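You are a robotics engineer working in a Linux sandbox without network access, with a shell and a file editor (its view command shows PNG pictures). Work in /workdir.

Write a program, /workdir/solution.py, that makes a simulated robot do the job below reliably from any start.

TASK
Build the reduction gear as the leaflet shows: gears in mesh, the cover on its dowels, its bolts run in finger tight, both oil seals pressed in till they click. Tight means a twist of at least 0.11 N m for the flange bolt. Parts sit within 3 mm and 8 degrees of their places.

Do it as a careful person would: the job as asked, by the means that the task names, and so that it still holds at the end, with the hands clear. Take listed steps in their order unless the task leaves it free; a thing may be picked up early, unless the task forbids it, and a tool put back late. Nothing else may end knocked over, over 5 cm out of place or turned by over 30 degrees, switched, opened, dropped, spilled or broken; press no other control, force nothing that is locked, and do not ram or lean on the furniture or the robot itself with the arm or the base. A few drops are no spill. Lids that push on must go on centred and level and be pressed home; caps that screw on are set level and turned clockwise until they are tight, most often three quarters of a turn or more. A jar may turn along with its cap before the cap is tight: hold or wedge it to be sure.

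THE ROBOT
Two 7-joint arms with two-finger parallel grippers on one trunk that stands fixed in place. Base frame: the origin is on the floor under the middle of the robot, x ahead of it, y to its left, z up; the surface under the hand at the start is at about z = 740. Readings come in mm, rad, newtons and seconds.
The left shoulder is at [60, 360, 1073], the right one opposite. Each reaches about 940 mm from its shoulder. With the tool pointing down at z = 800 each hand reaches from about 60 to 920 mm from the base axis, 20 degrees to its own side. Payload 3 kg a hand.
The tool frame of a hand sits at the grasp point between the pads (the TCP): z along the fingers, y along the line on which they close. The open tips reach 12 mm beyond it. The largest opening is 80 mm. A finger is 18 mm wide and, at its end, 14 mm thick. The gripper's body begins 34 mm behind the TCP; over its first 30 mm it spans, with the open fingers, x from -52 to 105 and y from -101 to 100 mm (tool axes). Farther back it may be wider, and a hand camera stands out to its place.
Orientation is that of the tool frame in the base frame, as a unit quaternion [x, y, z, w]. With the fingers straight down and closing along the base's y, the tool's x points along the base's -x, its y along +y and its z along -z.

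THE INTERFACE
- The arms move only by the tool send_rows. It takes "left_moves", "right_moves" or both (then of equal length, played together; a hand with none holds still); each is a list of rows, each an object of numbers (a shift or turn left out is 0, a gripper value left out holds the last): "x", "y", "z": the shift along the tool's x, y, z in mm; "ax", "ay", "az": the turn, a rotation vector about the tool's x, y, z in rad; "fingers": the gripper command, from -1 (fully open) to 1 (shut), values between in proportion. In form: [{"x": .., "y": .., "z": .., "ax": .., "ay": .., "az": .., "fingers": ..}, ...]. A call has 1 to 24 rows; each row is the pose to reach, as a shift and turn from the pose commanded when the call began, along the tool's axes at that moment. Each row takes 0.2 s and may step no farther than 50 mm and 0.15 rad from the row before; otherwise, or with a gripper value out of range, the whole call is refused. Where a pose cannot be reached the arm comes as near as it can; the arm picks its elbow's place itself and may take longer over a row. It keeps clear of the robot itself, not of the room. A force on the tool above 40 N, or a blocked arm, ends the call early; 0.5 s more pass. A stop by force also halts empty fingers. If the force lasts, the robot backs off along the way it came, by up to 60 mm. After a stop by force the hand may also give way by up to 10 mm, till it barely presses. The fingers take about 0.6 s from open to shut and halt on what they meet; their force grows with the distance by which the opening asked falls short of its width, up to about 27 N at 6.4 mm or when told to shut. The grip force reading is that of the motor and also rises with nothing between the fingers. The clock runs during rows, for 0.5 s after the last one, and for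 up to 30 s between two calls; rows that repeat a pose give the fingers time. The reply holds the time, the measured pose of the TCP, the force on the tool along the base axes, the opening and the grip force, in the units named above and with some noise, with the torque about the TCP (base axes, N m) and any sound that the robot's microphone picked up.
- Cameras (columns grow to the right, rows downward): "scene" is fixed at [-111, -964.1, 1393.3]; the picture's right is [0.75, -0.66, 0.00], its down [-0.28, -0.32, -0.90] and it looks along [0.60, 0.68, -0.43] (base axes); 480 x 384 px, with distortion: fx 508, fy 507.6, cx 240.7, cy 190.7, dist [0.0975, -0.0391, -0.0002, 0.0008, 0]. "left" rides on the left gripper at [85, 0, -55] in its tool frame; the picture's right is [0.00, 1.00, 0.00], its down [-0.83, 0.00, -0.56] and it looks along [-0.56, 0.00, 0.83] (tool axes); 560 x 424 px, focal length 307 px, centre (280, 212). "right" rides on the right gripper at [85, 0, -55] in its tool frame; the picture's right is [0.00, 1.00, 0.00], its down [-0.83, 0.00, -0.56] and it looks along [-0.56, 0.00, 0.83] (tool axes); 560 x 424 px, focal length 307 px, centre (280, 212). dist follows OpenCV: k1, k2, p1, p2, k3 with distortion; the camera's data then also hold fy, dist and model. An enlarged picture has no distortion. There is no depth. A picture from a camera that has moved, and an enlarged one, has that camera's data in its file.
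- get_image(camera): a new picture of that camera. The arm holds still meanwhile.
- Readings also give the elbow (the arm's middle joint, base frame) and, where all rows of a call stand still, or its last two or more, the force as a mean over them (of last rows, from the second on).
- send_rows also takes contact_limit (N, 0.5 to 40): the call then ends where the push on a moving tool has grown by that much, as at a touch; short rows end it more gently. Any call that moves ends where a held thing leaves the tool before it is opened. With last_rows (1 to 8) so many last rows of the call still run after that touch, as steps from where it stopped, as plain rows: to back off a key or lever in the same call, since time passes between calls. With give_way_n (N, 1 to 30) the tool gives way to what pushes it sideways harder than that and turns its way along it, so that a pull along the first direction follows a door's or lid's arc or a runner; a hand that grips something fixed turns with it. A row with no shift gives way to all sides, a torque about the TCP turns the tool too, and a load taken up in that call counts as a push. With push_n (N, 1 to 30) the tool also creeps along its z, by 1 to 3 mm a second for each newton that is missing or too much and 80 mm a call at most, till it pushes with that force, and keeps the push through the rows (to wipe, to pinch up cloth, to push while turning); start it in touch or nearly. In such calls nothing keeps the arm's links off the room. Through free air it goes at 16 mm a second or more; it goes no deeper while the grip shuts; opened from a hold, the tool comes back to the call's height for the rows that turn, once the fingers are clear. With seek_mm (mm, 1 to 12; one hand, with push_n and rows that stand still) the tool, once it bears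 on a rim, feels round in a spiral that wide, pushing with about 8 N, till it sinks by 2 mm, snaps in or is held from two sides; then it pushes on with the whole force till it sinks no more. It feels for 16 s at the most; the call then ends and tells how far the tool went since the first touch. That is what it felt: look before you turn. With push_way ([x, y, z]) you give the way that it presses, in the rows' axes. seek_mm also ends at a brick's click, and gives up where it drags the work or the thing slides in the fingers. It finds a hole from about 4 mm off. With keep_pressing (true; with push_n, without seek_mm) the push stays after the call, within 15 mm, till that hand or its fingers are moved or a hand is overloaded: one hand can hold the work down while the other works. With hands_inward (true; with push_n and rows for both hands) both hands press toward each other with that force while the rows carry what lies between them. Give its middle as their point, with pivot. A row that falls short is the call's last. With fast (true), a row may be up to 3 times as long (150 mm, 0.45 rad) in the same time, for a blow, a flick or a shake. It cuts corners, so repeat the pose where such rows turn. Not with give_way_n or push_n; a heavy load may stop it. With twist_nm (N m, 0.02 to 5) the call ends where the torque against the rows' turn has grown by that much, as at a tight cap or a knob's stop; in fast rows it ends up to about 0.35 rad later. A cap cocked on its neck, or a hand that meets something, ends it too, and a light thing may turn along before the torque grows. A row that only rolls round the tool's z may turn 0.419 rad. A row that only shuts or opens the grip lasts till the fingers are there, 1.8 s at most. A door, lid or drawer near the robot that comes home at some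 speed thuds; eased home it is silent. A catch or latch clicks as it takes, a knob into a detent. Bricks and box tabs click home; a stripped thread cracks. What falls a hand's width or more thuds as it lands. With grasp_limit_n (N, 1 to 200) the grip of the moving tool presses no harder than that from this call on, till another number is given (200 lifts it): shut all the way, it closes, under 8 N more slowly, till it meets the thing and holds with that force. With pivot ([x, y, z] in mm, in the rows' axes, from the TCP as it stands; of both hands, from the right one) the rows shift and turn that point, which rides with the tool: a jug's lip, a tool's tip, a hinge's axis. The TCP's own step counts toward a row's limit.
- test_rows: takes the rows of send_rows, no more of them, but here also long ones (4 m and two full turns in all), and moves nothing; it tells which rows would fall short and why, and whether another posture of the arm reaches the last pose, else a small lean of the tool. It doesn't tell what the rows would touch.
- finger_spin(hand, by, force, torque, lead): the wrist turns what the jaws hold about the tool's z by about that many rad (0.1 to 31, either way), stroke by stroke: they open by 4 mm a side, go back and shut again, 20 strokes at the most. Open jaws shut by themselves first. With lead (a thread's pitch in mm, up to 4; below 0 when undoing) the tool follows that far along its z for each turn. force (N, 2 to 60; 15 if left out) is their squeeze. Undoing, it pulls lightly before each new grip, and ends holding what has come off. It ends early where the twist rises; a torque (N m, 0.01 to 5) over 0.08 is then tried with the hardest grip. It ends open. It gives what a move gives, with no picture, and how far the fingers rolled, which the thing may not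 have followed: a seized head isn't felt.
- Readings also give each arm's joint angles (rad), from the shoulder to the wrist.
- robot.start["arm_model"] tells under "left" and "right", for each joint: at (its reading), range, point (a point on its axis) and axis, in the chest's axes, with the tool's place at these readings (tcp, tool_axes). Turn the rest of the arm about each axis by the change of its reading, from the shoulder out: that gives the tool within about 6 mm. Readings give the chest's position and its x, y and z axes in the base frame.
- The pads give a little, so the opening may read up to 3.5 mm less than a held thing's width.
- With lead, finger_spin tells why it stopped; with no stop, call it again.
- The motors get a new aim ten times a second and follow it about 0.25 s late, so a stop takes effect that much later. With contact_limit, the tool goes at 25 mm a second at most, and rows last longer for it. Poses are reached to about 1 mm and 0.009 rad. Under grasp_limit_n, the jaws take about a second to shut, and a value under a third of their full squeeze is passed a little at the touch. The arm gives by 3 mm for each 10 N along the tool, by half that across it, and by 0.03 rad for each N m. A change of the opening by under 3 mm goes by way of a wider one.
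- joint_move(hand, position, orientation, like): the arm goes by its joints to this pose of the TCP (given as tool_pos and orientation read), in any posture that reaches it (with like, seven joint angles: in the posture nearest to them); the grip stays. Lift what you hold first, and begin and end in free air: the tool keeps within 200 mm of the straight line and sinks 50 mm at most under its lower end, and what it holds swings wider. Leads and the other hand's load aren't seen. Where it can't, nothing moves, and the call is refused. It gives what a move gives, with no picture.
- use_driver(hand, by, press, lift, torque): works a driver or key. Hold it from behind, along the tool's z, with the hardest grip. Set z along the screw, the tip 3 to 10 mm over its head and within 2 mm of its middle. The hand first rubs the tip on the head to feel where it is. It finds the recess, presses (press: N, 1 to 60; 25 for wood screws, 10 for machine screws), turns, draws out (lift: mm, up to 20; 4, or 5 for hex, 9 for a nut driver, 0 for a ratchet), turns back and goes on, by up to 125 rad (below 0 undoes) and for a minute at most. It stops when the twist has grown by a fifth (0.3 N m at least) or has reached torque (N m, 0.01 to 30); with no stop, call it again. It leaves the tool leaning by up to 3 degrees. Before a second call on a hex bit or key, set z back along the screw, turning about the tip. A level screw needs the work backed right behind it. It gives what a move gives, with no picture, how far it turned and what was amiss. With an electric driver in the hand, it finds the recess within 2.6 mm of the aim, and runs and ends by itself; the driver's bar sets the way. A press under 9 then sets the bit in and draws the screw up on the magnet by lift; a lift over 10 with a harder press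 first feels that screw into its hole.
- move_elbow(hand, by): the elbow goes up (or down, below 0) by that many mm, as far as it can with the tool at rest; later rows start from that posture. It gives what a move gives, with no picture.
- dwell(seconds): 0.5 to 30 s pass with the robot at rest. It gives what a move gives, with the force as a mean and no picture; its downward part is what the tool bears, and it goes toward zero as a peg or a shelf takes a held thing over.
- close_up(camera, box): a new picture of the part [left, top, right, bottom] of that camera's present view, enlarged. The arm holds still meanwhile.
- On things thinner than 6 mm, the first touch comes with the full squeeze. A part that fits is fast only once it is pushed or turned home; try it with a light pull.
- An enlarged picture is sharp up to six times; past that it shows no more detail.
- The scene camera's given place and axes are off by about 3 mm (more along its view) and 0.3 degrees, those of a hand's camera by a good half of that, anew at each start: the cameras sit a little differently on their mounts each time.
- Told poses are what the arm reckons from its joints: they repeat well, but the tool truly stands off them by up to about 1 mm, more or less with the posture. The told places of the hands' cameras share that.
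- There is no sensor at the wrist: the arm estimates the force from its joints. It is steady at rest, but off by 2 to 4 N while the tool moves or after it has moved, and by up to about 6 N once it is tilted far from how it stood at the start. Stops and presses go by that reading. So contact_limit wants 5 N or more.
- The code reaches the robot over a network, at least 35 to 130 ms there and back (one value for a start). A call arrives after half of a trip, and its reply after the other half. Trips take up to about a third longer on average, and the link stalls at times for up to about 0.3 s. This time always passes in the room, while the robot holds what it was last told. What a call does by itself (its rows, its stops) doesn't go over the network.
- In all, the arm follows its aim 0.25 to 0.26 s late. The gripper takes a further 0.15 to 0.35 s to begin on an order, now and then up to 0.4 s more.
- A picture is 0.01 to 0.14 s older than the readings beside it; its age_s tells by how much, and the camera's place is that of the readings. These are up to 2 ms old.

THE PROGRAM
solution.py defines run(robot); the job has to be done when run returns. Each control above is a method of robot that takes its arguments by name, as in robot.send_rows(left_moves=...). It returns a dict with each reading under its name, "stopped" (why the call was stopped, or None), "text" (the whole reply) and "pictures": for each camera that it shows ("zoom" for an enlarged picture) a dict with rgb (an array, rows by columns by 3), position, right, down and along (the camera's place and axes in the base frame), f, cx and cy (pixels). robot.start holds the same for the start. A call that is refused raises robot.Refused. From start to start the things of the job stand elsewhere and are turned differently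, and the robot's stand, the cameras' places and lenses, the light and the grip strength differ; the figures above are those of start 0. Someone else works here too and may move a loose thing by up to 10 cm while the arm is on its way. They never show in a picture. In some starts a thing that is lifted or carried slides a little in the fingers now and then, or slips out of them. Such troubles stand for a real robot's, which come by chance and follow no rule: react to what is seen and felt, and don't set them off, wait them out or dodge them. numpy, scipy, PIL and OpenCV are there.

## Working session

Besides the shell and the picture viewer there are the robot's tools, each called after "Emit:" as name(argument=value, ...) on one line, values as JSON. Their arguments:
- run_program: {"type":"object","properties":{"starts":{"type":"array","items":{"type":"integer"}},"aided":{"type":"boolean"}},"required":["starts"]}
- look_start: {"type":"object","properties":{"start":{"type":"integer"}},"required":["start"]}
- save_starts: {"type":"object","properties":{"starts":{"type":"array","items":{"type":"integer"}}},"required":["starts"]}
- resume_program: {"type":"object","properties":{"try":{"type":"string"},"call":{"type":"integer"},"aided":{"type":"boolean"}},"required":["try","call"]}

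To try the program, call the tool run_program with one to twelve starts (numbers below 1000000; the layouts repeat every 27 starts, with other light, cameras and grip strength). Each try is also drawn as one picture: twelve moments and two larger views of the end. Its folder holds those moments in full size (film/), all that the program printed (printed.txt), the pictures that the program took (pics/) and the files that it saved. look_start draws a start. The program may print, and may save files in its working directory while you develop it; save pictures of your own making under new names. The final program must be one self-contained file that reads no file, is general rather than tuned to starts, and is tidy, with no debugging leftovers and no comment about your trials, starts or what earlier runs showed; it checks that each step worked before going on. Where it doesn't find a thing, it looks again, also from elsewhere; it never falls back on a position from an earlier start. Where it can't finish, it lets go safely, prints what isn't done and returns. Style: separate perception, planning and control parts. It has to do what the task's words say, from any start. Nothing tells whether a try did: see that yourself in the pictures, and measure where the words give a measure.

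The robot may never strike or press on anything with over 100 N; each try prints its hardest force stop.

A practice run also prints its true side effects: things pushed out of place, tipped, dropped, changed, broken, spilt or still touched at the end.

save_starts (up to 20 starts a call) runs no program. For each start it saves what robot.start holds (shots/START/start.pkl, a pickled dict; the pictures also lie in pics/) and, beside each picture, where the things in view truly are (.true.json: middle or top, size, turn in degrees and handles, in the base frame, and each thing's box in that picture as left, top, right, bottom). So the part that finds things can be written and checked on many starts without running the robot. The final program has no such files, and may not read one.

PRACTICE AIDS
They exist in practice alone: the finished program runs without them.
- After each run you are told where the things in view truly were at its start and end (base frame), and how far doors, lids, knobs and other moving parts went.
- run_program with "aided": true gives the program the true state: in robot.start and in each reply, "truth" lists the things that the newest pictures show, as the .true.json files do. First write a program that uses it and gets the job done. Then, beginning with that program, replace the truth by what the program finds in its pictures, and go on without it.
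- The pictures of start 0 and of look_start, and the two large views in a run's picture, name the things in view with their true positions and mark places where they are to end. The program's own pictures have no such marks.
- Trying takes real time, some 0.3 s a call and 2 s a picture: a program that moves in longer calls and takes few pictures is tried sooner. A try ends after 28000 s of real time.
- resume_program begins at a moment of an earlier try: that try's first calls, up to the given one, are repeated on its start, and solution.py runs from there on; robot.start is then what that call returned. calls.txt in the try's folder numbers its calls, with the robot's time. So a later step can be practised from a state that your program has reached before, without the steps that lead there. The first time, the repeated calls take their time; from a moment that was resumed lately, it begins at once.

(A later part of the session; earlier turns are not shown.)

```bash
cd /workdir; cat src/d_vision.py src/e_survey.py
```

```text
# ======================================================================================
# Perception: pictures and edge fitting
# ======================================================================================

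_SIN, _COS = np.sin(np.radians(34.2)), np.cos(np.radians(34.2))
CAMERA_MOUNT = pose((85, 0, -55), np.array([[0, -_COS, -_SIN], [1, 0, 0], [0, -_SIN, _COS]]))
PICTURE_SIZE = np.array([560.0, 424.0])
PICTURE_FOCAL = 307.4
EDGE_CONTRAST = 2.0
DIRECTIONS = 8


def sample(image, pixels):
    pixels = np.asarray(pixels, np.float32)
    flat = pixels.reshape(-1, pixels.shape[-2], 2)
    values = cv2.remap(image, flat, None, cv2.INTER_LINEAR, borderValue=0)
    return values.reshape(pixels.shape[:-1] + image.shape[2:])


def ramp(values, low, high):
    return np.clip((values - low) / (high - low), 0, 1)


def saturate(squared_slope, contrast=EDGE_CONTRAST):
    return squared_slope / (squared_slope + contrast ** 2)


class View:
    """One picture of a hand camera, with the poses of the camera and the tool."""

    def __init__(self, picture, correction=np.eye(4), gap=80.0):
        axes = np.array([picture["right"], picture["down"], picture["along"]], float).T
        self.told = pose(picture["position"], Rotation.from_matrix(axes).as_matrix())
        self.tool = self.told @ inverse(CAMERA_MOUNT)
        self.camera = self.told @ correction
        self.gap = gap
        self.rgb = np.asarray(picture["rgb"])
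        self.focal = float(picture["f"])
        self.centre = np.array([picture["cx"], picture["cy"]]) - 0.5
        self.size = np.array(self.rgb.shape[1::-1])
        self._slopes, self._maps = {}, {}

    @property
    def eye(self):
        return self.camera[:3, 3]

    def project(self, points):
        local = (points - self.eye) @ self.camera[:3, :3]
        return self.centre + self.focal * local[..., :2] / np.maximum(local[..., 2:], 1.0)

    def on_plane(self, pixels, height):
        flat = (np.asarray(pixels, float) - self.centre) / self.focal
        rays = np.concatenate([flat, np.ones_like(flat[..., :1])], axis=-1) @ self.camera[:3, :3].T
        return self.eye + rays * (height - self.eye[2]) / rays[..., 2:]

    def scale(self, point):
        """Pixels per mm at the point."""
        return self.focal / max((point - self.eye) @ self.camera[:3, 2], 1.0)

    def contains(self, pixels, border=4):
        return np.all((pixels > border) & (pixels < self.size - 1 - border), axis=-1)

    @cached_property
    def tones(self):
        """How surely each pixel has each tone. Hues count from the table's, which shade leaves alone."""
        red, green, blue = np.moveaxis(np.log(cv2.GaussianBlur(self.rgb.astype(np.float32), (0, 0), 0.7) + 5), -1, 0)
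        warmth, tint = red - blue, green - (red + blue) / 2
        bare = warmth < np.percentile(warmth, 10) + 0.08
        warmth, tint = warmth - np.median(warmth[bare]), tint - np.median(tint[bare])
        thing, warm = ramp(warmth, 0.05, 0.11), ramp(warmth, 0.5, 0.58)
        return {"table": 1 - thing, "thing": thing, "grey": thing * (1 - ramp(warmth, 0.34, 0.42)),
                "cream": ramp(warmth, 0.29, 0.35) * (1 - warm), "copper": warm * ramp(tint, -0.1, -0.06),
                "brass": ramp(warmth, 0.4, 0.52) * ramp(tint, 0.01, 0.05), "red": warm * ramp(-tint, 0.04, 0.08)}

    @cached_property
    def free_pixels(self):
        """A mask of the pixels that the open fingers leave free."""
        mask = np.ones(self.rgb.shape[:2], np.float32)
        for low, high in finger_boxes(self.gap, 1.5):
            corners = self.project(apply(self.tool, corners_of(low, high)))
            cv2.fillConvexPoly(mask, cv2.convexHull(np.round(corners).astype(np.int32)), 0)
        return mask

    def covers(self, point, radius):
        """Whether a thing of that radius at the point would show whole."""
        return bool(sample(self.free_pixels, self.project(point + ring_edge((0, 0), radius, 0)[::5, :3])).min() > 0.99)

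    def normals(self, points, directions):
        along = unit(self.project(points + 0.1 * directions) - self.project(points))
        return np.stack([along[..., 1], -along[..., 0]], axis=-1)

    def slopes(self, blur=1.1):
        """The structure tensor (xx, xy, yy) of the picture, with its dark tones lifted."""
        if blur not in self._slopes:
            tones = (255 * (self.rgb / 255.0) ** 0.7).astype(np.float32)
            smooth = cv2.GaussianBlur(tones, (0, 0), blur)
            dx, dy = (cv2.Sobel(smooth, cv2.CV_32F, *order, scale=0.125) for order in ((1, 0), (0, 1)))
            self._slopes[blur] = np.stack([(a * b).mean(axis=2) for a, b in ((dx, dx), (dx, dy), (dy, dy))], axis=-1)
        return self._slopes[blur]

    def edge_maps(self, slack):
        """For each direction of an edge's normal, how surely one lies within slack pixels."""
        if slack not in self._maps:
            xx, xy, yy = np.moveaxis(self.slopes(), -1, 0)
            maps = []
            for angle in np.arange(DIRECTIONS) * np.pi / DIRECTIONS:
                cos, sin = np.float32(np.cos(angle)), np.float32(np.sin(angle))
                across = np.maximum(xx * cos * cos + 2 * xy * cos * sin + yy * sin * sin, 0)
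                sureness = saturate(across) * (across / (xx + yy + 1e-6)) ** 4
                if slack:
                    disc = cv2.getStructuringElement(cv2.MORPH_ELLIPSE, (2 * slack + 1,) * 2)
                    sureness = cv2.GaussianBlur(cv2.dilate(sureness, disc), (0, 0), 0.5 * slack + 0.3)
                maps.append(np.pad(sureness[1:-1, 1:-1], 1))
            self._maps[slack] = np.array(maps)
        return self._maps[slack]

    def nearest_edges(self, pixels, normals, reach):
        """For each pixel, how far along its normal the likeliest edge lies, and how sure it is."""
        offsets = span(reach + 0.5, 0.5)
        tensor = sample(self.slopes(), pixels[:, None] + offsets[:, None] * normals[:, None])
        xx, xy, yy = np.moveaxis(tensor, -1, 0)
        nx, ny = normals[:, :1], normals[:, 1:]
        across = np.maximum(xx * nx * nx + 2 * xy * nx * ny + yy * ny * ny, 0)
        sureness = (saturate(across) * (across / (xx + yy + 1e-6)) ** 3)[:, 1:-1]
        slope = np.sqrt(across)
        sureness *= (slope[:, 1:-1] >= slope[:, :-2]) & (slope[:, 1:-1] > slope[:, 2:])
        merit = sureness * slope[:, 1:-1] ** 0.3 * np.exp(-(offsets[1:-1] / reach) ** 2)
        rows, best = np.arange(len(pixels)), merit.argmax(axis=1)
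        weights = slope[rows[:, None], np.clip(best[:, None] + np.arange(-1, 4), 0, len(offsets) - 1)]
        weights = weights - weights.min(axis=1, keepdims=True) + 1e-9
        fine = (weights @ np.arange(-2, 3)) / weights.sum(axis=1)
        return offsets[best + 1] + 0.5 * fine, sureness[rows, best]


def finger_shadow(view, points):
    """Which of the points the fingers hide from the camera."""
    to_tool = inverse(view.tool)
    local, eye = apply(to_tool, points), apply(to_tool, view.eye)
    rays = np.where(np.abs(eye - local) < 1e-9, 1e-9, eye - local)
    hidden = np.zeros(len(points), bool)
    for box in finger_boxes(view.gap, 0.5):
        walls = (box[:, None, :] - local) / rays
        enter, leave = walls.min(axis=0).max(axis=1), walls.max(axis=0).min(axis=1)
        hidden |= leave > np.maximum(enter, 0)
    return hidden


def visible_edges(view, shape, frame, others=()):
    """The edges of the shape at that pose which show in the view, in the shape's frame."""
    points, directions = shape.edges(apply(inverse(frame), view.eye))
    outer = apply(frame, points)
    sight = unit(outer - view.eye)
    shown = view.contains(view.project(outer)) & ~finger_shadow(view, outer)
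    shown &= np.abs(np.sum(sight * (directions @ frame[:3, :3].T), axis=1)) < 0.98
    for other, place in others:
        to_other = inverse(place)
        shown[shown] = ~other.hides(apply(to_other, outer[shown]), apply(to_other, view.eye))
    return points[shown], directions[shown]


def edge_scores(view, points, directions, frames, slack):
    """For each of the poses, the mean sureness that the edges lie where it puts them."""
    pick = np.unique(np.linspace(0, len(points) - 1, 250).astype(int))
    points, directions, maps = points[pick], directions[pick], view.edge_maps(slack)
    scores = []
    for chunk in np.array_split(frames, len(frames) // 1000 + 1):
        rotations = chunk[:, :3, :3].transpose(0, 2, 1)
        outer = points @ rotations + chunk[:, None, :3, 3]
        pixels = np.clip(view.project(outer) + 0.5, 0, view.size - 1).astype(int)
        normals = view.normals(outer, directions @ rotations)
        bins = np.round(np.arctan2(normals[..., 1], normals[..., 0]) * DIRECTIONS / np.pi)
        scores.append(maps[bins.astype(int) % DIRECTIONS, pixels[..., 1], pixels[..., 0]].mean(axis=1))
    return np.concatenate(scores)


@dataclass
class Fit:
    """A pose of a shape, and the share of its edges that the pictures bear out."""
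    frame: np.ndarray
    score: float


@dataclass
class Belief:
    """What is known of a pose beforehand: the spread of the shift of the point pivot (mm) and
    of the turn about it (degrees), along the columns of axes."""
    frame: np.ndarray
    shift: tuple
    twist: tuple
    pivot: np.ndarray = field(default_factory=lambda: np.zeros(3))
    axes: np.ndarray = field(default_factory=lambda: np.eye(3))


def refine(views, shape, frame, belief, others=(), reaches=(6, 4, 3, 2, 2, 2)):
    """Moves the pose till the shape's edges lie on those of the pictures."""
    spread = np.concatenate([belief.shift, np.radians(belief.twist)])
    whiten = np.kron(np.eye(2), belief.axes.T) / spread[:, None]
    edges, score = [], 0.0
    for index, reach in enumerate(reaches):
        if index in (0, 3):
            edges = [visible_edges(view, shape, frame, others) for view in views]
        pivot = apply(frame, belief.pivot)
        drift = np.concatenate([pivot - apply(belief.frame, belief.pivot),
                                turn_of(frame[:3, :3] @ belief.frame[:3, :3].T)])
        normal, pull = whiten.T @ whiten, -whiten.T @ whiten @ drift
        support = []
        for view, (points, directions) in zip(views, edges):
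            if len(points) < 12:
                continue
            outer = apply(frame, points)
            pixels = view.project(outer)
            normals = view.normals(outer, directions @ frame[:3, :3].T)
            offsets, sureness = view.nearest_edges(pixels, normals, reach)
            lever = np.stack([np.sum((view.project(outer + 0.01 * axis) - pixels) * normals, axis=1)
                              for axis in np.eye(3)], axis=1) / 0.01
            rows = np.hstack([lever, np.cross(outer - pivot, lever)])
            weights = sureness / (1 + (offsets / (0.5 * reach)) ** 2) * min(1.0, 100 / len(points))
            normal += rows.T @ (rows * weights[:, None])
            pull += rows.T @ (offsets * weights)
            support.append(sureness * np.exp(-(offsets / 2.0) ** 2))
        if not support:
            return Fit(frame, 0.0)
        step = np.linalg.solve(normal, pull)
        frame = shifted(turned(frame, turn(step[3:]), pivot), step[:3])
        score = float(np.concatenate(support).mean())
    return Fit(frame, score)


def best_fit(views, shape, frames, step, belief, others=(), tries=3):
    """Scores the poses, which lie about step mm apart, and refines the best few of them."""
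    frames = np.asarray(frames)
    scores = np.zeros(len(frames))
    for view in views:
        points, directions = visible_edges(view, shape, belief.frame, others)
        if len(points) >= 12:
            slack = int(0.4 * step * view.scale(apply(belief.frame, belief.pivot)))
            scores += edge_scores(view, points, directions, frames, slack)
    marks = np.array([[0, 0, 0, 1], [0, 0, shape.height, 1], [shape.radius * bool(shape.period), 0, 0, 1]]).T
    places = (frames @ marks)[:, :3]
    fits = []
    while len(fits) < tries and scores.max() > 0:
        best = scores.argmax()
        fits.append(refine(views, shape, frames[best], belief, others))
        scores[np.linalg.norm(places - places[best], axis=1).max(axis=1) < 2.5 * step] = 0
    return max(fits, key=lambda fit: fit.score, default=Fit(belief.frame, 0.0))


def level_poses(frame, reach, step, yaws=(0.0,)):
    """Poses round the given one, shifted on a level grid and turned about its axis."""
    shifts = np.array([(x, y, 0) for x in span(reach, step) for y in span(reach, step)
                       if np.hypot(x, y) <= reach + step / 2])
    frames = np.repeat([frame @ upright((0, 0, 0), yaw) for yaw in yaws], len(shifts), axis=0)
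    frames[:, :3, 3] += np.tile(shifts, (len(yaws), 1))
    return frames




def box_points(shape, frame, margin=0.0):
    """Points round the shape at that pose, to frame a picture of it."""
    low, high = shape.low - margin, shape.high + margin
    if shape.period < 360:
        return apply(frame, np.vstack([ring_edge((0, 0), high[0], z)[::4, :3] for z in (low[2], high[2])]))
    return apply(frame, corners_of(low, high))


def calibrate(views, base):
    """Finds how the camera truly sits on its mount from views of the base, whose pose is known
    roughly. Returns the camera's correction and the base's pose, or None."""
    belief = Belief(base, (9, 9, 5), (1, 1, 4))
    fits = [best_fit([view], BASE, level_poses(base, 9, 1, span(3, 1)), 1, belief) for view in views]
    seen = [(view.told, inverse(view.camera) @ fit.frame) for view, fit in zip(views, fits) if fit.score > 0.5]
    if len(seen) < 3:
        return None

    def unpack(x):
        return pose(x[:3], turn(np.radians(x[3:6]))), base @ upright(x[6:9], x[9])

    def misfit(x):
        correction, place = unpack(x)
        errors = [x[:6] / (2, 2, 2, 0.3, 0.3, 0.3), [(place[2, 3] - TABLE - BASE_HEIGHT) / 0.6]]
        for told, relative in seen:
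            error = inverse(place) @ told @ correction @ relative
            errors += [error[:3, 3] / (0.2, 0.2, 0.3), turn_of(error[:3, :3]) / (0.005, 0.005, 0.0007)]
        return np.concatenate(errors)

    return unpack(least_squares(misfit, np.zeros(10)).x)


# ======================================================================================
# Perception: finding things on the table
# ======================================================================================

PLAN_LOW, PLAN_HIGH = np.array([460.0, -660.0]), np.array([1100.0, 660.0])


class Plan:
    """The views laid onto a level plane, as one map for each tone. Where any view shows the
    table, nothing else can be."""

    UNSEEN = 0.4

    def __init__(self, views, height, cell, names):
        rim = np.vstack([view.on_plane(view.size * [(0, 0), (0, 1), (1, 0), (1, 1)], height)[:, :2] for view in views])
        xs, ys = (np.arange(low, high, cell) for low, high in zip(np.maximum(rim.min(axis=0), PLAN_LOW),
                                                                   np.minimum(rim.max(axis=0), PLAN_HIGH)))
        self.points = np.stack(np.meshgrid(xs, ys, [height], indexing="ij"), axis=-1)[:, :, 0]
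        self.maps = {name: np.full(self.points.shape[:2], -1, np.float32) for name in ("table", *names)}
        for view in views:
            pixels = view.project(self.points)
            seen = sample(view.free_pixels, pixels) > 0.99
            for name, values in self.maps.items():
                np.maximum(values, sample(view.tones[name], pixels), out=values, where=seen)
        bare = self.maps["table"]
        self.maps = {name: np.where(bare < 0, self.UNSEEN, bare if name == "table" else np.minimum(values, 1 - bare))
                     for name, values in self.maps.items()}


@dataclass
class Pattern:
    """How a thing looks from above, in the plane at that height over the table. Each mark is a
    tone with a test of the thing's own (x, y) that tells where the tone must be."""
    height: float
    marks: list
    reach: float
    yaws: tuple = (0.0,)
    cell: float = 1.0

    def matches(self, views):
        """Poses on the table with their scores, the best first."""
        plan = Plan(views, TABLE + self.height, self.cell, [tone for tone, _ in self.marks])
        steps = span(self.reach, self.cell)
        grid = np.stack(np.meshgrid(steps, steps, indexing="ij"), axis=-1)
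        scores = np.ones((len(self.yaws), *plan.points.shape[:2]), np.float32)
        for score, yaw in zip(scores, self.yaws):
            for tone, covers in self.marks:
                kernel = covers(grid @ about_z(yaw)[:2, :2]).astype(np.float32)
                score *= cv2.filter2D(plan.maps[tone], -1, kernel / kernel.sum(), borderType=cv2.BORDER_REPLICATE)
        best = cv2.GaussianBlur(scores.max(axis=0), (0, 0), 1.0)
        peaks = np.argwhere((best > 0.3) & (best == cv2.dilate(best, np.ones((15, 15)))))
        found = [Fit(upright((*plan.points[i, j, :2], TABLE), self.yaws[scores[:, i, j].argmax()]), float(best[i, j]))
                 for i, j in peaks]
        return sorted(found, key=lambda fit: -fit.score)


def band(block, inner, outer):
    return lambda xy: (block.outside(xy) >= inner) & (block.outside(xy) <= outer)


def strip(x_range, y_range):
    return lambda xy: ((xy[..., 0] > x_range[0]) & (xy[..., 0] < x_range[1])
                       & (np.abs(xy[..., 1]) >= y_range[0]) & (np.abs(xy[..., 1]) < y_range[1]))


def ring_pattern(height, tone, radii, ground, ground_radii):
    centre = disc(0, 0)
    return Pattern(height, [(tone, band(centre, *radii)), (ground, band(centre, *ground_radii))], ground_radii[1])


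def slab_pattern(block, tone):
    x, y = block.half
    marks = [(tone, band(block, -9, -1)), ("table", band(block, 2, 8)), ("table", strip((-x, x), (y + 2, y + 9)))]
    return Pattern(block.top, marks, np.hypot(x, y) + 9, tuple(span(90, 3)[1:]), 2.5)


PATTERNS = {
    BEARING: ring_pattern(6, "grey", (8, 15.5), "table", (20, 24)),
    GEAR: ring_pattern(8, "grey", (13, 26), "table", (32, 37)),
    SEAL: ring_pattern(7, "red", (7.5, 12.5), "table", (17, 21)),
    SLEEVE: ring_pattern(12, "brass", (6.5, 8.5), "table", (16, 21)),
    COVER: ring_pattern(73, "brass", (0, 4.5), "grey", (8, 12)),
    FIXTURE: slab_pattern(FIXTURE.blocks[0], "copper"),
    **{rack: slab_pattern(rack.blocks[0], "cream") for rack in RACKS},
    LEAFLET: Pattern(0, [("thing", strip((2, 30), (0, 205))), ("table", strip((-12, -3), (0, 205))),
                         ("table", strip((-10, 6), (216, 236)))], 240, tuple(span(45, 3)), 3.0)}


def spot(views, shape, least=0.7):
    """Where small things of that shape show in any one of the views, the surest first."""
    matches = sorted((fit for view in views for fit in PATTERNS[shape].matches([view])), key=lambda fit: -fit.score)
    found = []
    for fit in matches:
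        if fit.score > least and all(apart(fit.frame[:3, 3], other.frame[:3, 3]) > 1.6 * shape.radius for other in found):
            found.append(fit)
    return found


def find_base(views):
    """The pose of the housing's base, roughly, or None."""
    for plate in PATTERNS[FIXTURE].matches(views)[:1]:
        view = min(views, key=lambda view: apart(view.eye, plate.frame[:3, 3]))
        guesses = [plate.frame @ upright((0, 0, BASE_HEIGHT), yaw) for yaw in (0, 180)]
        fits = [best_fit([view], BASE, level_poses(guess, 14, 2, span(4, 2)), 2, Belief(guess, (9, 9, 1), (0.2, 0.2, 5)))
                for guess in guesses]
        best = max(fits, key=lambda fit: fit.score)
        if best.score > 0.5:
            return upright((*best.frame[:2, 3], TABLE + BASE_HEIGHT), yaw_of(best.frame))
    return None


def find_racks(views):
    """The poses of the racks that show, by kind; the y axis of each points to the robot's left."""
    found = {}
    for rack in RACKS:
        for fit in PATTERNS[rack].matches(views):
            taken = [other.blocks[0].outside(apply(inverse(frame), fit.frame[:3, 3])[:2]) < 10 for other, frame in found.items()]
            if fit.score > 0.5 and not any(taken):
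                found[rack] = fit.frame
                break
    return found


def find_leaflet(views, base):
    behind = [fit for fit in PATTERNS[LEAFLET].matches(views) if fit.frame[0, 3] > base[0, 3] + 70]
    return behind[0].frame if behind else None


def find_cover(views):
    """The cover's pose, from its brass plug and its bosses, or None."""
    for plug in spot(views, COVER)[:2]:
        view = min(views, key=lambda view: apart(view.eye, plug.frame[:3, 3]))
        belief = Belief(plug.frame, (5, 5, 1), (0.3, 0.3, 1000), pivot=UP * COVER.height)
        fit = best_fit([view], COVER, level_poses(plug.frame, 4, 2, np.arange(0, 360, 3)), 2, belief, tries=4)
        if fit.score > 0.4:
            return fit.frame
    return None


def match_flats(view, shape, frame, others=()):
    """Teeth look the same after each pitch: turns the pose by as many as make its hexagon fit."""
    if shape not in FLATS:
        return frame
    belief = Belief(frame, (0.2, 0.2, 0.2), (0.01, 0.01, 1000), UP * FLATS[shape].height)
    flats = best_fit([view], FLATS[shape], level_poses(frame, 0, 1, np.arange(0, 60, 3)), 0.5, belief, others)
    pitches = np.arange(TEETH[shape]) * 360 / TEETH[shape]
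    return frame @ upright((0, 0, 0), pitches[np.argmin(np.abs(wrap(yaw_of(frame) + pitches - yaw_of(flats.frame), 60)))])


def fit_standing(views, shape, frame, reach, wobble=0.3, others=()):
    """Fits a part that stands near the pose; wobble is how far it may be tilted."""
    yaws = span(4, 1) if shape.period == 360 else np.arange(0, max(shape.period, 1), 2.0)
    belief = Belief(frame, (reach, reach, 0.4), (wobble, wobble, 1000 if shape.period else 0.01), pivot=UP * shape.height)
    if reach > 3:
        coarse = best_fit(views, shape, level_poses(frame, reach, 1, yaws[::2]), 1, belief, others, tries=4)
        frame, reach = upright(apply(coarse.frame, belief.pivot) - belief.pivot, yaw_of(coarse.frame)), 0.5
        if not shape.period or shape.period == 360:
            return coarse
    return best_fit(views, shape, level_poses(frame, reach, 0.5, yaws), 0.5, belief, others)


def fit_held(view, shape, held, grip_height):
    """Fits a part between the fingers: where it was gripped, unless the picture clearly shows that
    it slid down or swung about the pads. held and the result are in the tool's frame."""
    frame, closing = view.tool @ held, view.tool[:3, 1]
    pivot, axes = UP * grip_height, np.array([np.cross(closing, UP), closing, UP]).T
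    spin = 5 if shape.period else 0.01
    still = refine([view], shape, frame, Belief(frame, (0.2, 0.4, 0.4), (0.5, 0.3, spin), pivot, axes), reaches=(4, 3, 2, 2, 2))
    guesses = [shifted(turned(frame @ upright((0, 0, 0), yaw), turn(closing * np.radians(tilt)), apply(frame, pivot)), drop * UP)
               for drop in np.arange(-8, 2.1, 1) for tilt in span(9, 1.5) for yaw in (span(6, 2) if shape.period else [0])]
    slid = best_fit([view], shape, guesses, 1, Belief(frame, (0.7, 0.4, 3), (1, 4, spin), pivot, axes))
    fit = slid if slid.score > still.score + 0.06 else still
    return Fit(inverse(view.tool) @ fit.frame, fit.score)
```

```bash
cd /workdir; cat src/f_plan.py src/g_control.py
```

```text
# ======================================================================================
# Planning
# ======================================================================================

LEFT, RIGHT = 1.0, -1.0
OPEN = 80.0
FINGERS_DOWN = np.diag([-1.0, 1.0, -1.0])
SHOULDER = np.array([60.0, 360.0, 1073.0])
WRIST_BACK, WRIST_ASIDE = 207.0, 88.0
EASY_REACH, FULL_REACH = 695.0, 714.0
BODY_BOXES = (((-22, -101, -100), (22, 101, -34)), ((-52, -20, -95), (-22, 20, -55)),
              ((62, -24, -80), (105, 24, -36)), ((22, -14, -105), (80, 14, -68)))
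FLAT_ALLOWANCE = 4.0
TRAVEL_CLEARANCE = 14.0


def attitude(azimuth, lean):
    """The tool's rotation with its camera toward the azimuth, and the fingers leaning that way."""
    return about_z(azimuth - 180) @ turn((0, np.radians(lean), 0)) @ FINGERS_DOWN


def azimuth_of(tool, sign):
    """The azimuth as the wrist of that side (1 left, -1 right) is wound up for it."""
    return 60 * sign + wrap(heading(tool[:3, 1]) + 90 - 60 * sign)


def lean_of(tool):
    return float(np.degrees(np.arctan2(tool[2, 0], -tool[2, 2])))


def aimed_at(point, distance, azimuth, lean):
    """The tool pose whose camera has the point in the middle of its picture."""
    rotation = attitude(azimuth, lean)
    return pose(point - rotation @ (CAMERA_MOUNT[:3, 3] + distance * CAMERA_MOUNT[:3, 2]), rotation)


def resting_pose(sign):
    return pose((620, 410 * sign, TABLE + 200), attitude(15 * sign, 5))


def bearing_from_shoulder(point, sign):
    return heading(point - SHOULDER * (1, sign, 1))


def stretch(tool, sign):
    """How far from the shoulder the wrist has to be for that pose."""
    arm = tool[:3, 3] - WRIST_BACK * tool[:3, 2] - SHOULDER * (1, sign, 1)
    along = arm @ tool[:3, 2]
    return float(np.hypot(along, np.linalg.norm(arm - along * tool[:3, 2]) - WRIST_ASIDE))


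def within_reach(tool, sign, reach=EASY_REACH + 10):
    """The pose, drawn toward the shoulder as far as the arm needs."""
    while stretch(tool, sign) > reach:
        tool = shifted(tool, -0.5 * level(bearing_from_shoulder(tool[:3, 3], sign)))
    return tool


def box_skin(low, high, step):
    axes = [np.linspace(a, b, int((b - a) / step) + 2) for a, b in zip(low, high)]
    points = np.stack(np.meshgrid(*axes), axis=-1).reshape(-1, 3)
    return points[((points == low) | (points == high))[:, :2].any(axis=1) | (points[:, 2] == high[2])]


@lru_cache(maxsize=None)
def hand_points(gap):
    return np.vstack([box_skin(*box, 3.5) for box in finger_boxes(gap)] + [box_skin(*box, 6.0) for box in BODY_BOXES])


@lru_cache(maxsize=None)
def part_points(shape):
    return np.vstack([ring_edge(block.at, block.radius, z)[::3, :3] for block in shape.blocks for z in (0, block.top)])


@dataclass(eq=False)
class Thing:
    """A part or a piece of furniture, where it is believed to be."""
    kind: object
    frame: np.ndarray
    rack: object = None

    @property
    def foot(self):
        return self.frame[:3, 3]


class Scene:
    """All that stands on the table, as room to keep out of. Flat tops are known well, so they
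    count as somewhat lower than they are."""

    def __init__(self, things):
        self.things, self.blocks = list(things), []
        for thing in self.things:
            frame = upright(thing.foot - FLAT_ALLOWANCE * isinstance(thing.kind, Furniture) * UP, yaw_of(thing.frame))
            self.blocks += [(block, inverse(frame), apply(frame, corners_of(*block.bounds))) for block in thing.kind.blocks]
        corners = np.array([corners for *_, corners in self.blocks]).reshape(-1, 8, 3)
        self.low, self.high = corners.min(axis=1), corners.max(axis=1)

    def clearance(self, points, enough):
        """The least distance of the points from anything, up to enough."""
        low, high = points.min(axis=0) - enough, points.max(axis=0) + enough
        least = min(enough, points[:, 2].min() - TABLE + FLAT_ALLOWANCE)
        for index in np.flatnonzero((self.high > low).all(axis=1) & (self.low < high)[:, :2].all(axis=1)):
            block, to_block, _ = self.blocks[index]
            near = points[points[:, 2] < self.high[index, 2] + least]
            least = block.distance(apply(to_block, near)).min(initial=least)
        return float(least)

    def raised(self, tool, points, clearance):
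        """The pose, lifted till the points, which ride with it, are that clear of everything."""
        while self.clearance(apply(tool, points), clearance) < clearance:
            tool = shifted(tool, 4 * UP)
        return tool

    def strain(self, tool, gap, sign):
        """How awkward the pose is for the arm and how tight for the hand; infinite if it won't do."""
        reach = stretch(tool, sign)
        swivel = sign * (azimuth_of(tool, sign) - bearing_from_shoulder(tool[:3, 3], sign))
        if reach > FULL_REACH or not -32 < swivel < 130:
            return np.inf
        room = self.clearance(apply(tool, hand_points(gap)), 7.0)
        if room < 1.0:
            return np.inf
        across = max(-sign * tool[1, 3], 0)
        return (7 - room) ** 2 + (max(reach - EASY_REACH, 0) / 4) ** 2 + ((swivel - 15) / 45) ** 2 + (across / 50) ** 2

    def route(self, start, goal, points, sign, floor):
        """Poses that lead up from start, over all that is in the way, and down to goal. On the way
        the points, which ride with the tool, stay above the height floor."""
        ends = np.array([(*tool[:2, 3], azimuth_of(tool, sign), lean_of(tool)) for tool in (start, goal)])
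        count = int(np.abs((ends[1] - ends[0]) / (12, 12, 6, 6)).max()) + 2
        way = [pose((x, y, 0), attitude(azimuth, lean)) for x, y, azimuth, lean in np.linspace(*ends, count)]
        height = max(start[2, 3], goal[2, 3], floor - apply(way[0], points)[:, 2].min())
        for tool in way:
            height = self.raised(shifted(tool, height * UP), points[::2], TRAVEL_CLEARANCE)[2, 3]
        tops = [start, way[count // 2], goal] if abs(ends[1, 2] - ends[0, 2]) > 45 else [start, goal]
        return [within_reach(shifted(tool, (height - tool[2, 3]) * UP), sign, FULL_REACH) for tool in tops] + [goal]


@dataclass(frozen=True)
class Grip:
    """How the fingers hold an upright part: their lean, the height of their lowest point over the
    part's foot, how far ahead of the TCP its axis is, and its width there. Flats or teeth ask for
    azimuths of phase plus a multiple of pitch, counted from the part's yaw."""
    lean: float
    height: float
    ahead: float
    width: float
    phase: float = 0.0
    pitch: float = 6.0

    def tool(self, foot, azimuth):
        tips = 12 * np.cos(np.radians(self.lean)) + 9 * np.sin(np.radians(self.lean))
        return pose(foot - self.ahead * level(azimuth) + (self.height + tips) * UP, attitude(azimuth, self.lean))

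    def azimuths(self, yaw):
        return wrap(yaw + self.phase + np.arange(0, 359.9, self.pitch))

    @property
    def opening(self):
        return float(min(self.width + 9, OPEN))

    @property
    def loose(self):
        return self.width + 4.0


@dataclass
class Move:
    """A way to bring a part from one place to another: the arm, the grip and the two azimuths."""
    strain: float
    part: Thing
    sign: float
    grip: Grip
    pick: float
    place: float


def plan_move(things, parts, foot, yaws, grips, signs=(LEFT, RIGHT)):
    """The least awkward way to bring one of the parts' feet to foot, or None. yaws holds the yaws
    that it may have there and the cost of each, or is None where any will do."""
    here, there = Scene(things), Scene(things + [Thing(parts[0].kind, upright(foot))])
    circle, best = span(180, 4), None
    for (rank, grip), sign in product(enumerate(grips), signs):
        if best is not None and best.strain < 3 * rank + 4:
            break
        picks = [(here.strain(grip.tool(part.foot, azimuth), grip.opening, sign), azimuth, part)
                 for part in parts for azimuth in grip.azimuths(yaw_of(part.frame))]
        picks = [pick for pick in picks if pick[0] < np.inf]
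        strains = [min(there.strain(grip.tool(foot, azimuth), grip.loose + 2, sign), 1e4) for azimuth in circle if picks]
        for strain, pick, part in picks:
            places, costs = (circle, 0.0) if yaws is None else (wrap(pick + yaws[0] - yaw_of(part.frame)), yaws[1])
            totals = strain + np.interp(places, circle, strains) + costs + 3 * rank
            if totals.min() < (200 if best is None else best.strain):
                best = Move(totals.min(), part, sign, grip, pick, places[totals.argmin()])
    return best


def tool_to_set(held, place, azimuth, lean, yaw=None):
    """The tool pose that puts the held part's foot and axis where place has them: at about that
    azimuth, or so that the part has the given yaw."""
    rotation = attitude(azimuth, lean)
    rotation = swing(rotation @ held[:3, 2], place[:3, 2]) @ rotation
    if yaw is not None:
        rotation = turn(place[:3, 2] * np.radians(wrap(yaw - heading(rotation @ held[:3, 0])))) @ rotation
    return pose(place[:3, 3] - rotation @ held[:3, 3], rotation)


def mesh_error(mate, shape, foot, yaws):
    """How far, in degrees of a tooth's pitch of 360, a wheel at foot is out of mesh with its mate."""
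    toward = heading(mate.foot - foot)
    return wrap(TEETH[shape] * (toward - yaws) + TEETH[mate.kind] * (toward + 180 - yaw_of(mate.frame)) - 180)


def plan_stance(things, feet, grips, gap, sweep=(0.0,), signs=(LEFT, RIGHT)):
    """The least awkward arm, grip and azimuth for work on a fitted part. The hand must have room
    with the part's foot at each of the feet, and turned by each angle of the sweep."""
    scene, circle, stances = Scene(things), span(180, 5), []
    for (rank, grip), sign in product(enumerate(grips), signs):
        strains = np.max([[scene.strain(grip.tool(foot, azimuth), gap, sign) for azimuth in circle[1:]] for foot in feet], axis=0)
        worst = np.max([np.roll(strains, -round(angle / 5)) for angle in sweep], axis=0)
        stances.append(Move(worst.min() + 3 * rank, None, sign, grip, None, circle[1:][worst.argmin()]))
    best = min(stances, key=lambda stance: stance.strain)
    return best if best.strain < np.inf else None


# ======================================================================================
# Control
# ======================================================================================

ROW_KEYS = ("x", "y", "z", "ax", "ay", "az")
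ROWS_A_CALL = 24
ROW_TURN_RAD = 0.13
TOUCH_N = 6.0
PLAIN_POSTURE = [0.0, 0.3, 0.0, 2.1, 0.0, 0.7, -2.6]


class Trouble(Exception):
    """Something did not go as planned."""


class Hand:
    """One arm with its gripper and its camera. tool is where the hand reads that it is, and aim
    is the pose from which the next rows are counted. Both are told as the camera's data tell
    them, which stand off the arm's own readings by offset."""

    def __init__(self, robot, side):
        self.robot, self.side = robot, side
        self.sign = LEFT if side == "left" else RIGHT
        self.correction, self.base, self.offset = np.eye(4), None, np.zeros(3)
        self.read(robot.start)

    def read(self, reply, aim=None, share=1.0):
        """Takes in a reply. The joints stick a little, so that share of what the tool fell short
        of its aim is made up for in the next move."""
        self.reply = reply
        self.tool = pose(reply[f"{self.side}_tool_pos"] + self.offset, Rotation.from_quat(reply[f"{self.side}_orientation"]).as_matrix())
        self.force = np.array(reply[f"{self.side}_ft_force"], float)
        self.gap = float(reply[f"{self.side}_finger_gap"])
        if aim is None or np.linalg.norm(turn_of(aim[:3, :3] @ self.tool[:3, :3].T)) > 0.012:
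            aim = self.tool
        self.aim = shifted(aim, share * (self.tool[:3, 3] - aim[:3, 3]))
        return reply

    def rows_through(self, goals, step):
        """Poses that lead through the goals in straight lines."""
        rows, last = [], self.aim
        for goal in goals:
            shift, twist = goal[:3, 3] - last[:3, 3], turn_of(goal[:3, :3] @ last[:3, :3].T)
            count = int(max(np.linalg.norm(shift) / step, np.linalg.norm(twist) / ROW_TURN_RAD)) + 1
            for share in np.arange(1, count + 1) / count:
                rows.append(pose(last[:3, 3] + share * shift, turn(share * twist) @ last[:3, :3]))
            last = goal
        return rows

    def written(self, frames):
        to_tool = inverse(self.aim)
        steps = [to_tool @ frame for frame in frames]
        return [dict(zip(ROW_KEYS, map(float, [*step[:3, 3], *turn_of(step[:3, :3])]))) for step in steps]

    def move(self, *goals, step=40.0, rest=1, gap=None, **options):
        """Goes through the goals; returns why it was stopped, or None."""
        frames = self.rows_through(goals, step) + [goals[-1]] * rest
        for first in range(0, len(frames), ROWS_A_CALL):
            chunk = frames[first:first + ROWS_A_CALL]
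            rows = self.written(chunk)
            if gap is not None:
                rows = [dict(row, fingers=float(1 - gap / 40)) for row in rows]
            reply = self.robot.send_rows(**{f"{self.side}_moves": rows}, **options)
            stopped = reply["stopped"] or ("out of reach" if "out of reach" in reply["text"] else None)
            self.read(reply, chunk[-1], 1.0 if stopped else 0.6)
            if stopped:
                return stopped
        return None

    @property
    def twist(self):
        """How far the upper arm has rolled from its plain posture, in rad."""
        return abs(self.reply[f"{self.side}_joint angles"][2])

    def swing_to(self, goal):
        """Goes to the pose by the joints, and arrives in the plain posture."""
        orientation = Rotation.from_matrix(goal[:3, :3]).as_quat()
        self.read(self.robot.joint_move(hand=self.side, position=(goal[:3, 3] - self.offset).tolist(), orientation=orientation.tolist(), like=PLAIN_POSTURE))

    def nudge(self, by, **options):
        return self.move(shifted(self.aim, by), **options)

    def lower(self, goal, stages=(0.0,), limit=TOUCH_N):
        """Feels its way down to the pose by way of those heights over it; returns how high it stays."""
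        for height in stages:
            if self.move(shifted(goal, height * UP), contact_limit=limit, step=5):
                break
        return self.tool[2, 3] - goal[2, 3]

    def set_gap(self, gap, force=200.0):
        rows = [{"fingers": float(1 - gap / 40)}]
        self.read(self.robot.send_rows(**{f"{self.side}_moves": rows}, grasp_limit_n=force), self.aim, 0.0)

    def look(self, points=None):
        """Takes a picture, enlarged to the points if there are any."""
        if points is None:
            picture = self.robot.get_image(camera=self.side)["pictures"][self.side]
        else:
            local = apply(inverse(self.tool @ CAMERA_MOUNT @ self.correction), points)
            pixels = PICTURE_SIZE / 2 + PICTURE_FOCAL * local[:, :2] / np.maximum(local[:, 2:], 1.0)
            pixels = np.clip(pixels, 0, PICTURE_SIZE)
            low, high = pixels.min(axis=0), pixels.max(axis=0)
            half = np.clip(((high - low) / PICTURE_SIZE).max(), 1 / 5.95, 1.0) * PICTURE_SIZE / 2
            middle = np.clip((low + high) / 2, half, PICTURE_SIZE - half)
            box = [float(value) for value in (*(middle - half), *(middle + half))]
            picture = self.robot.close_up(camera=self.side, box=box)["pictures"]["zoom"]
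        view = View(picture, self.correction, self.gap)
        drift = view.tool[:3, 3] - self.tool[:3, 3]
        self.tool, self.aim, self.offset = view.tool, shifted(self.aim, drift), self.offset + drift
        return view
```

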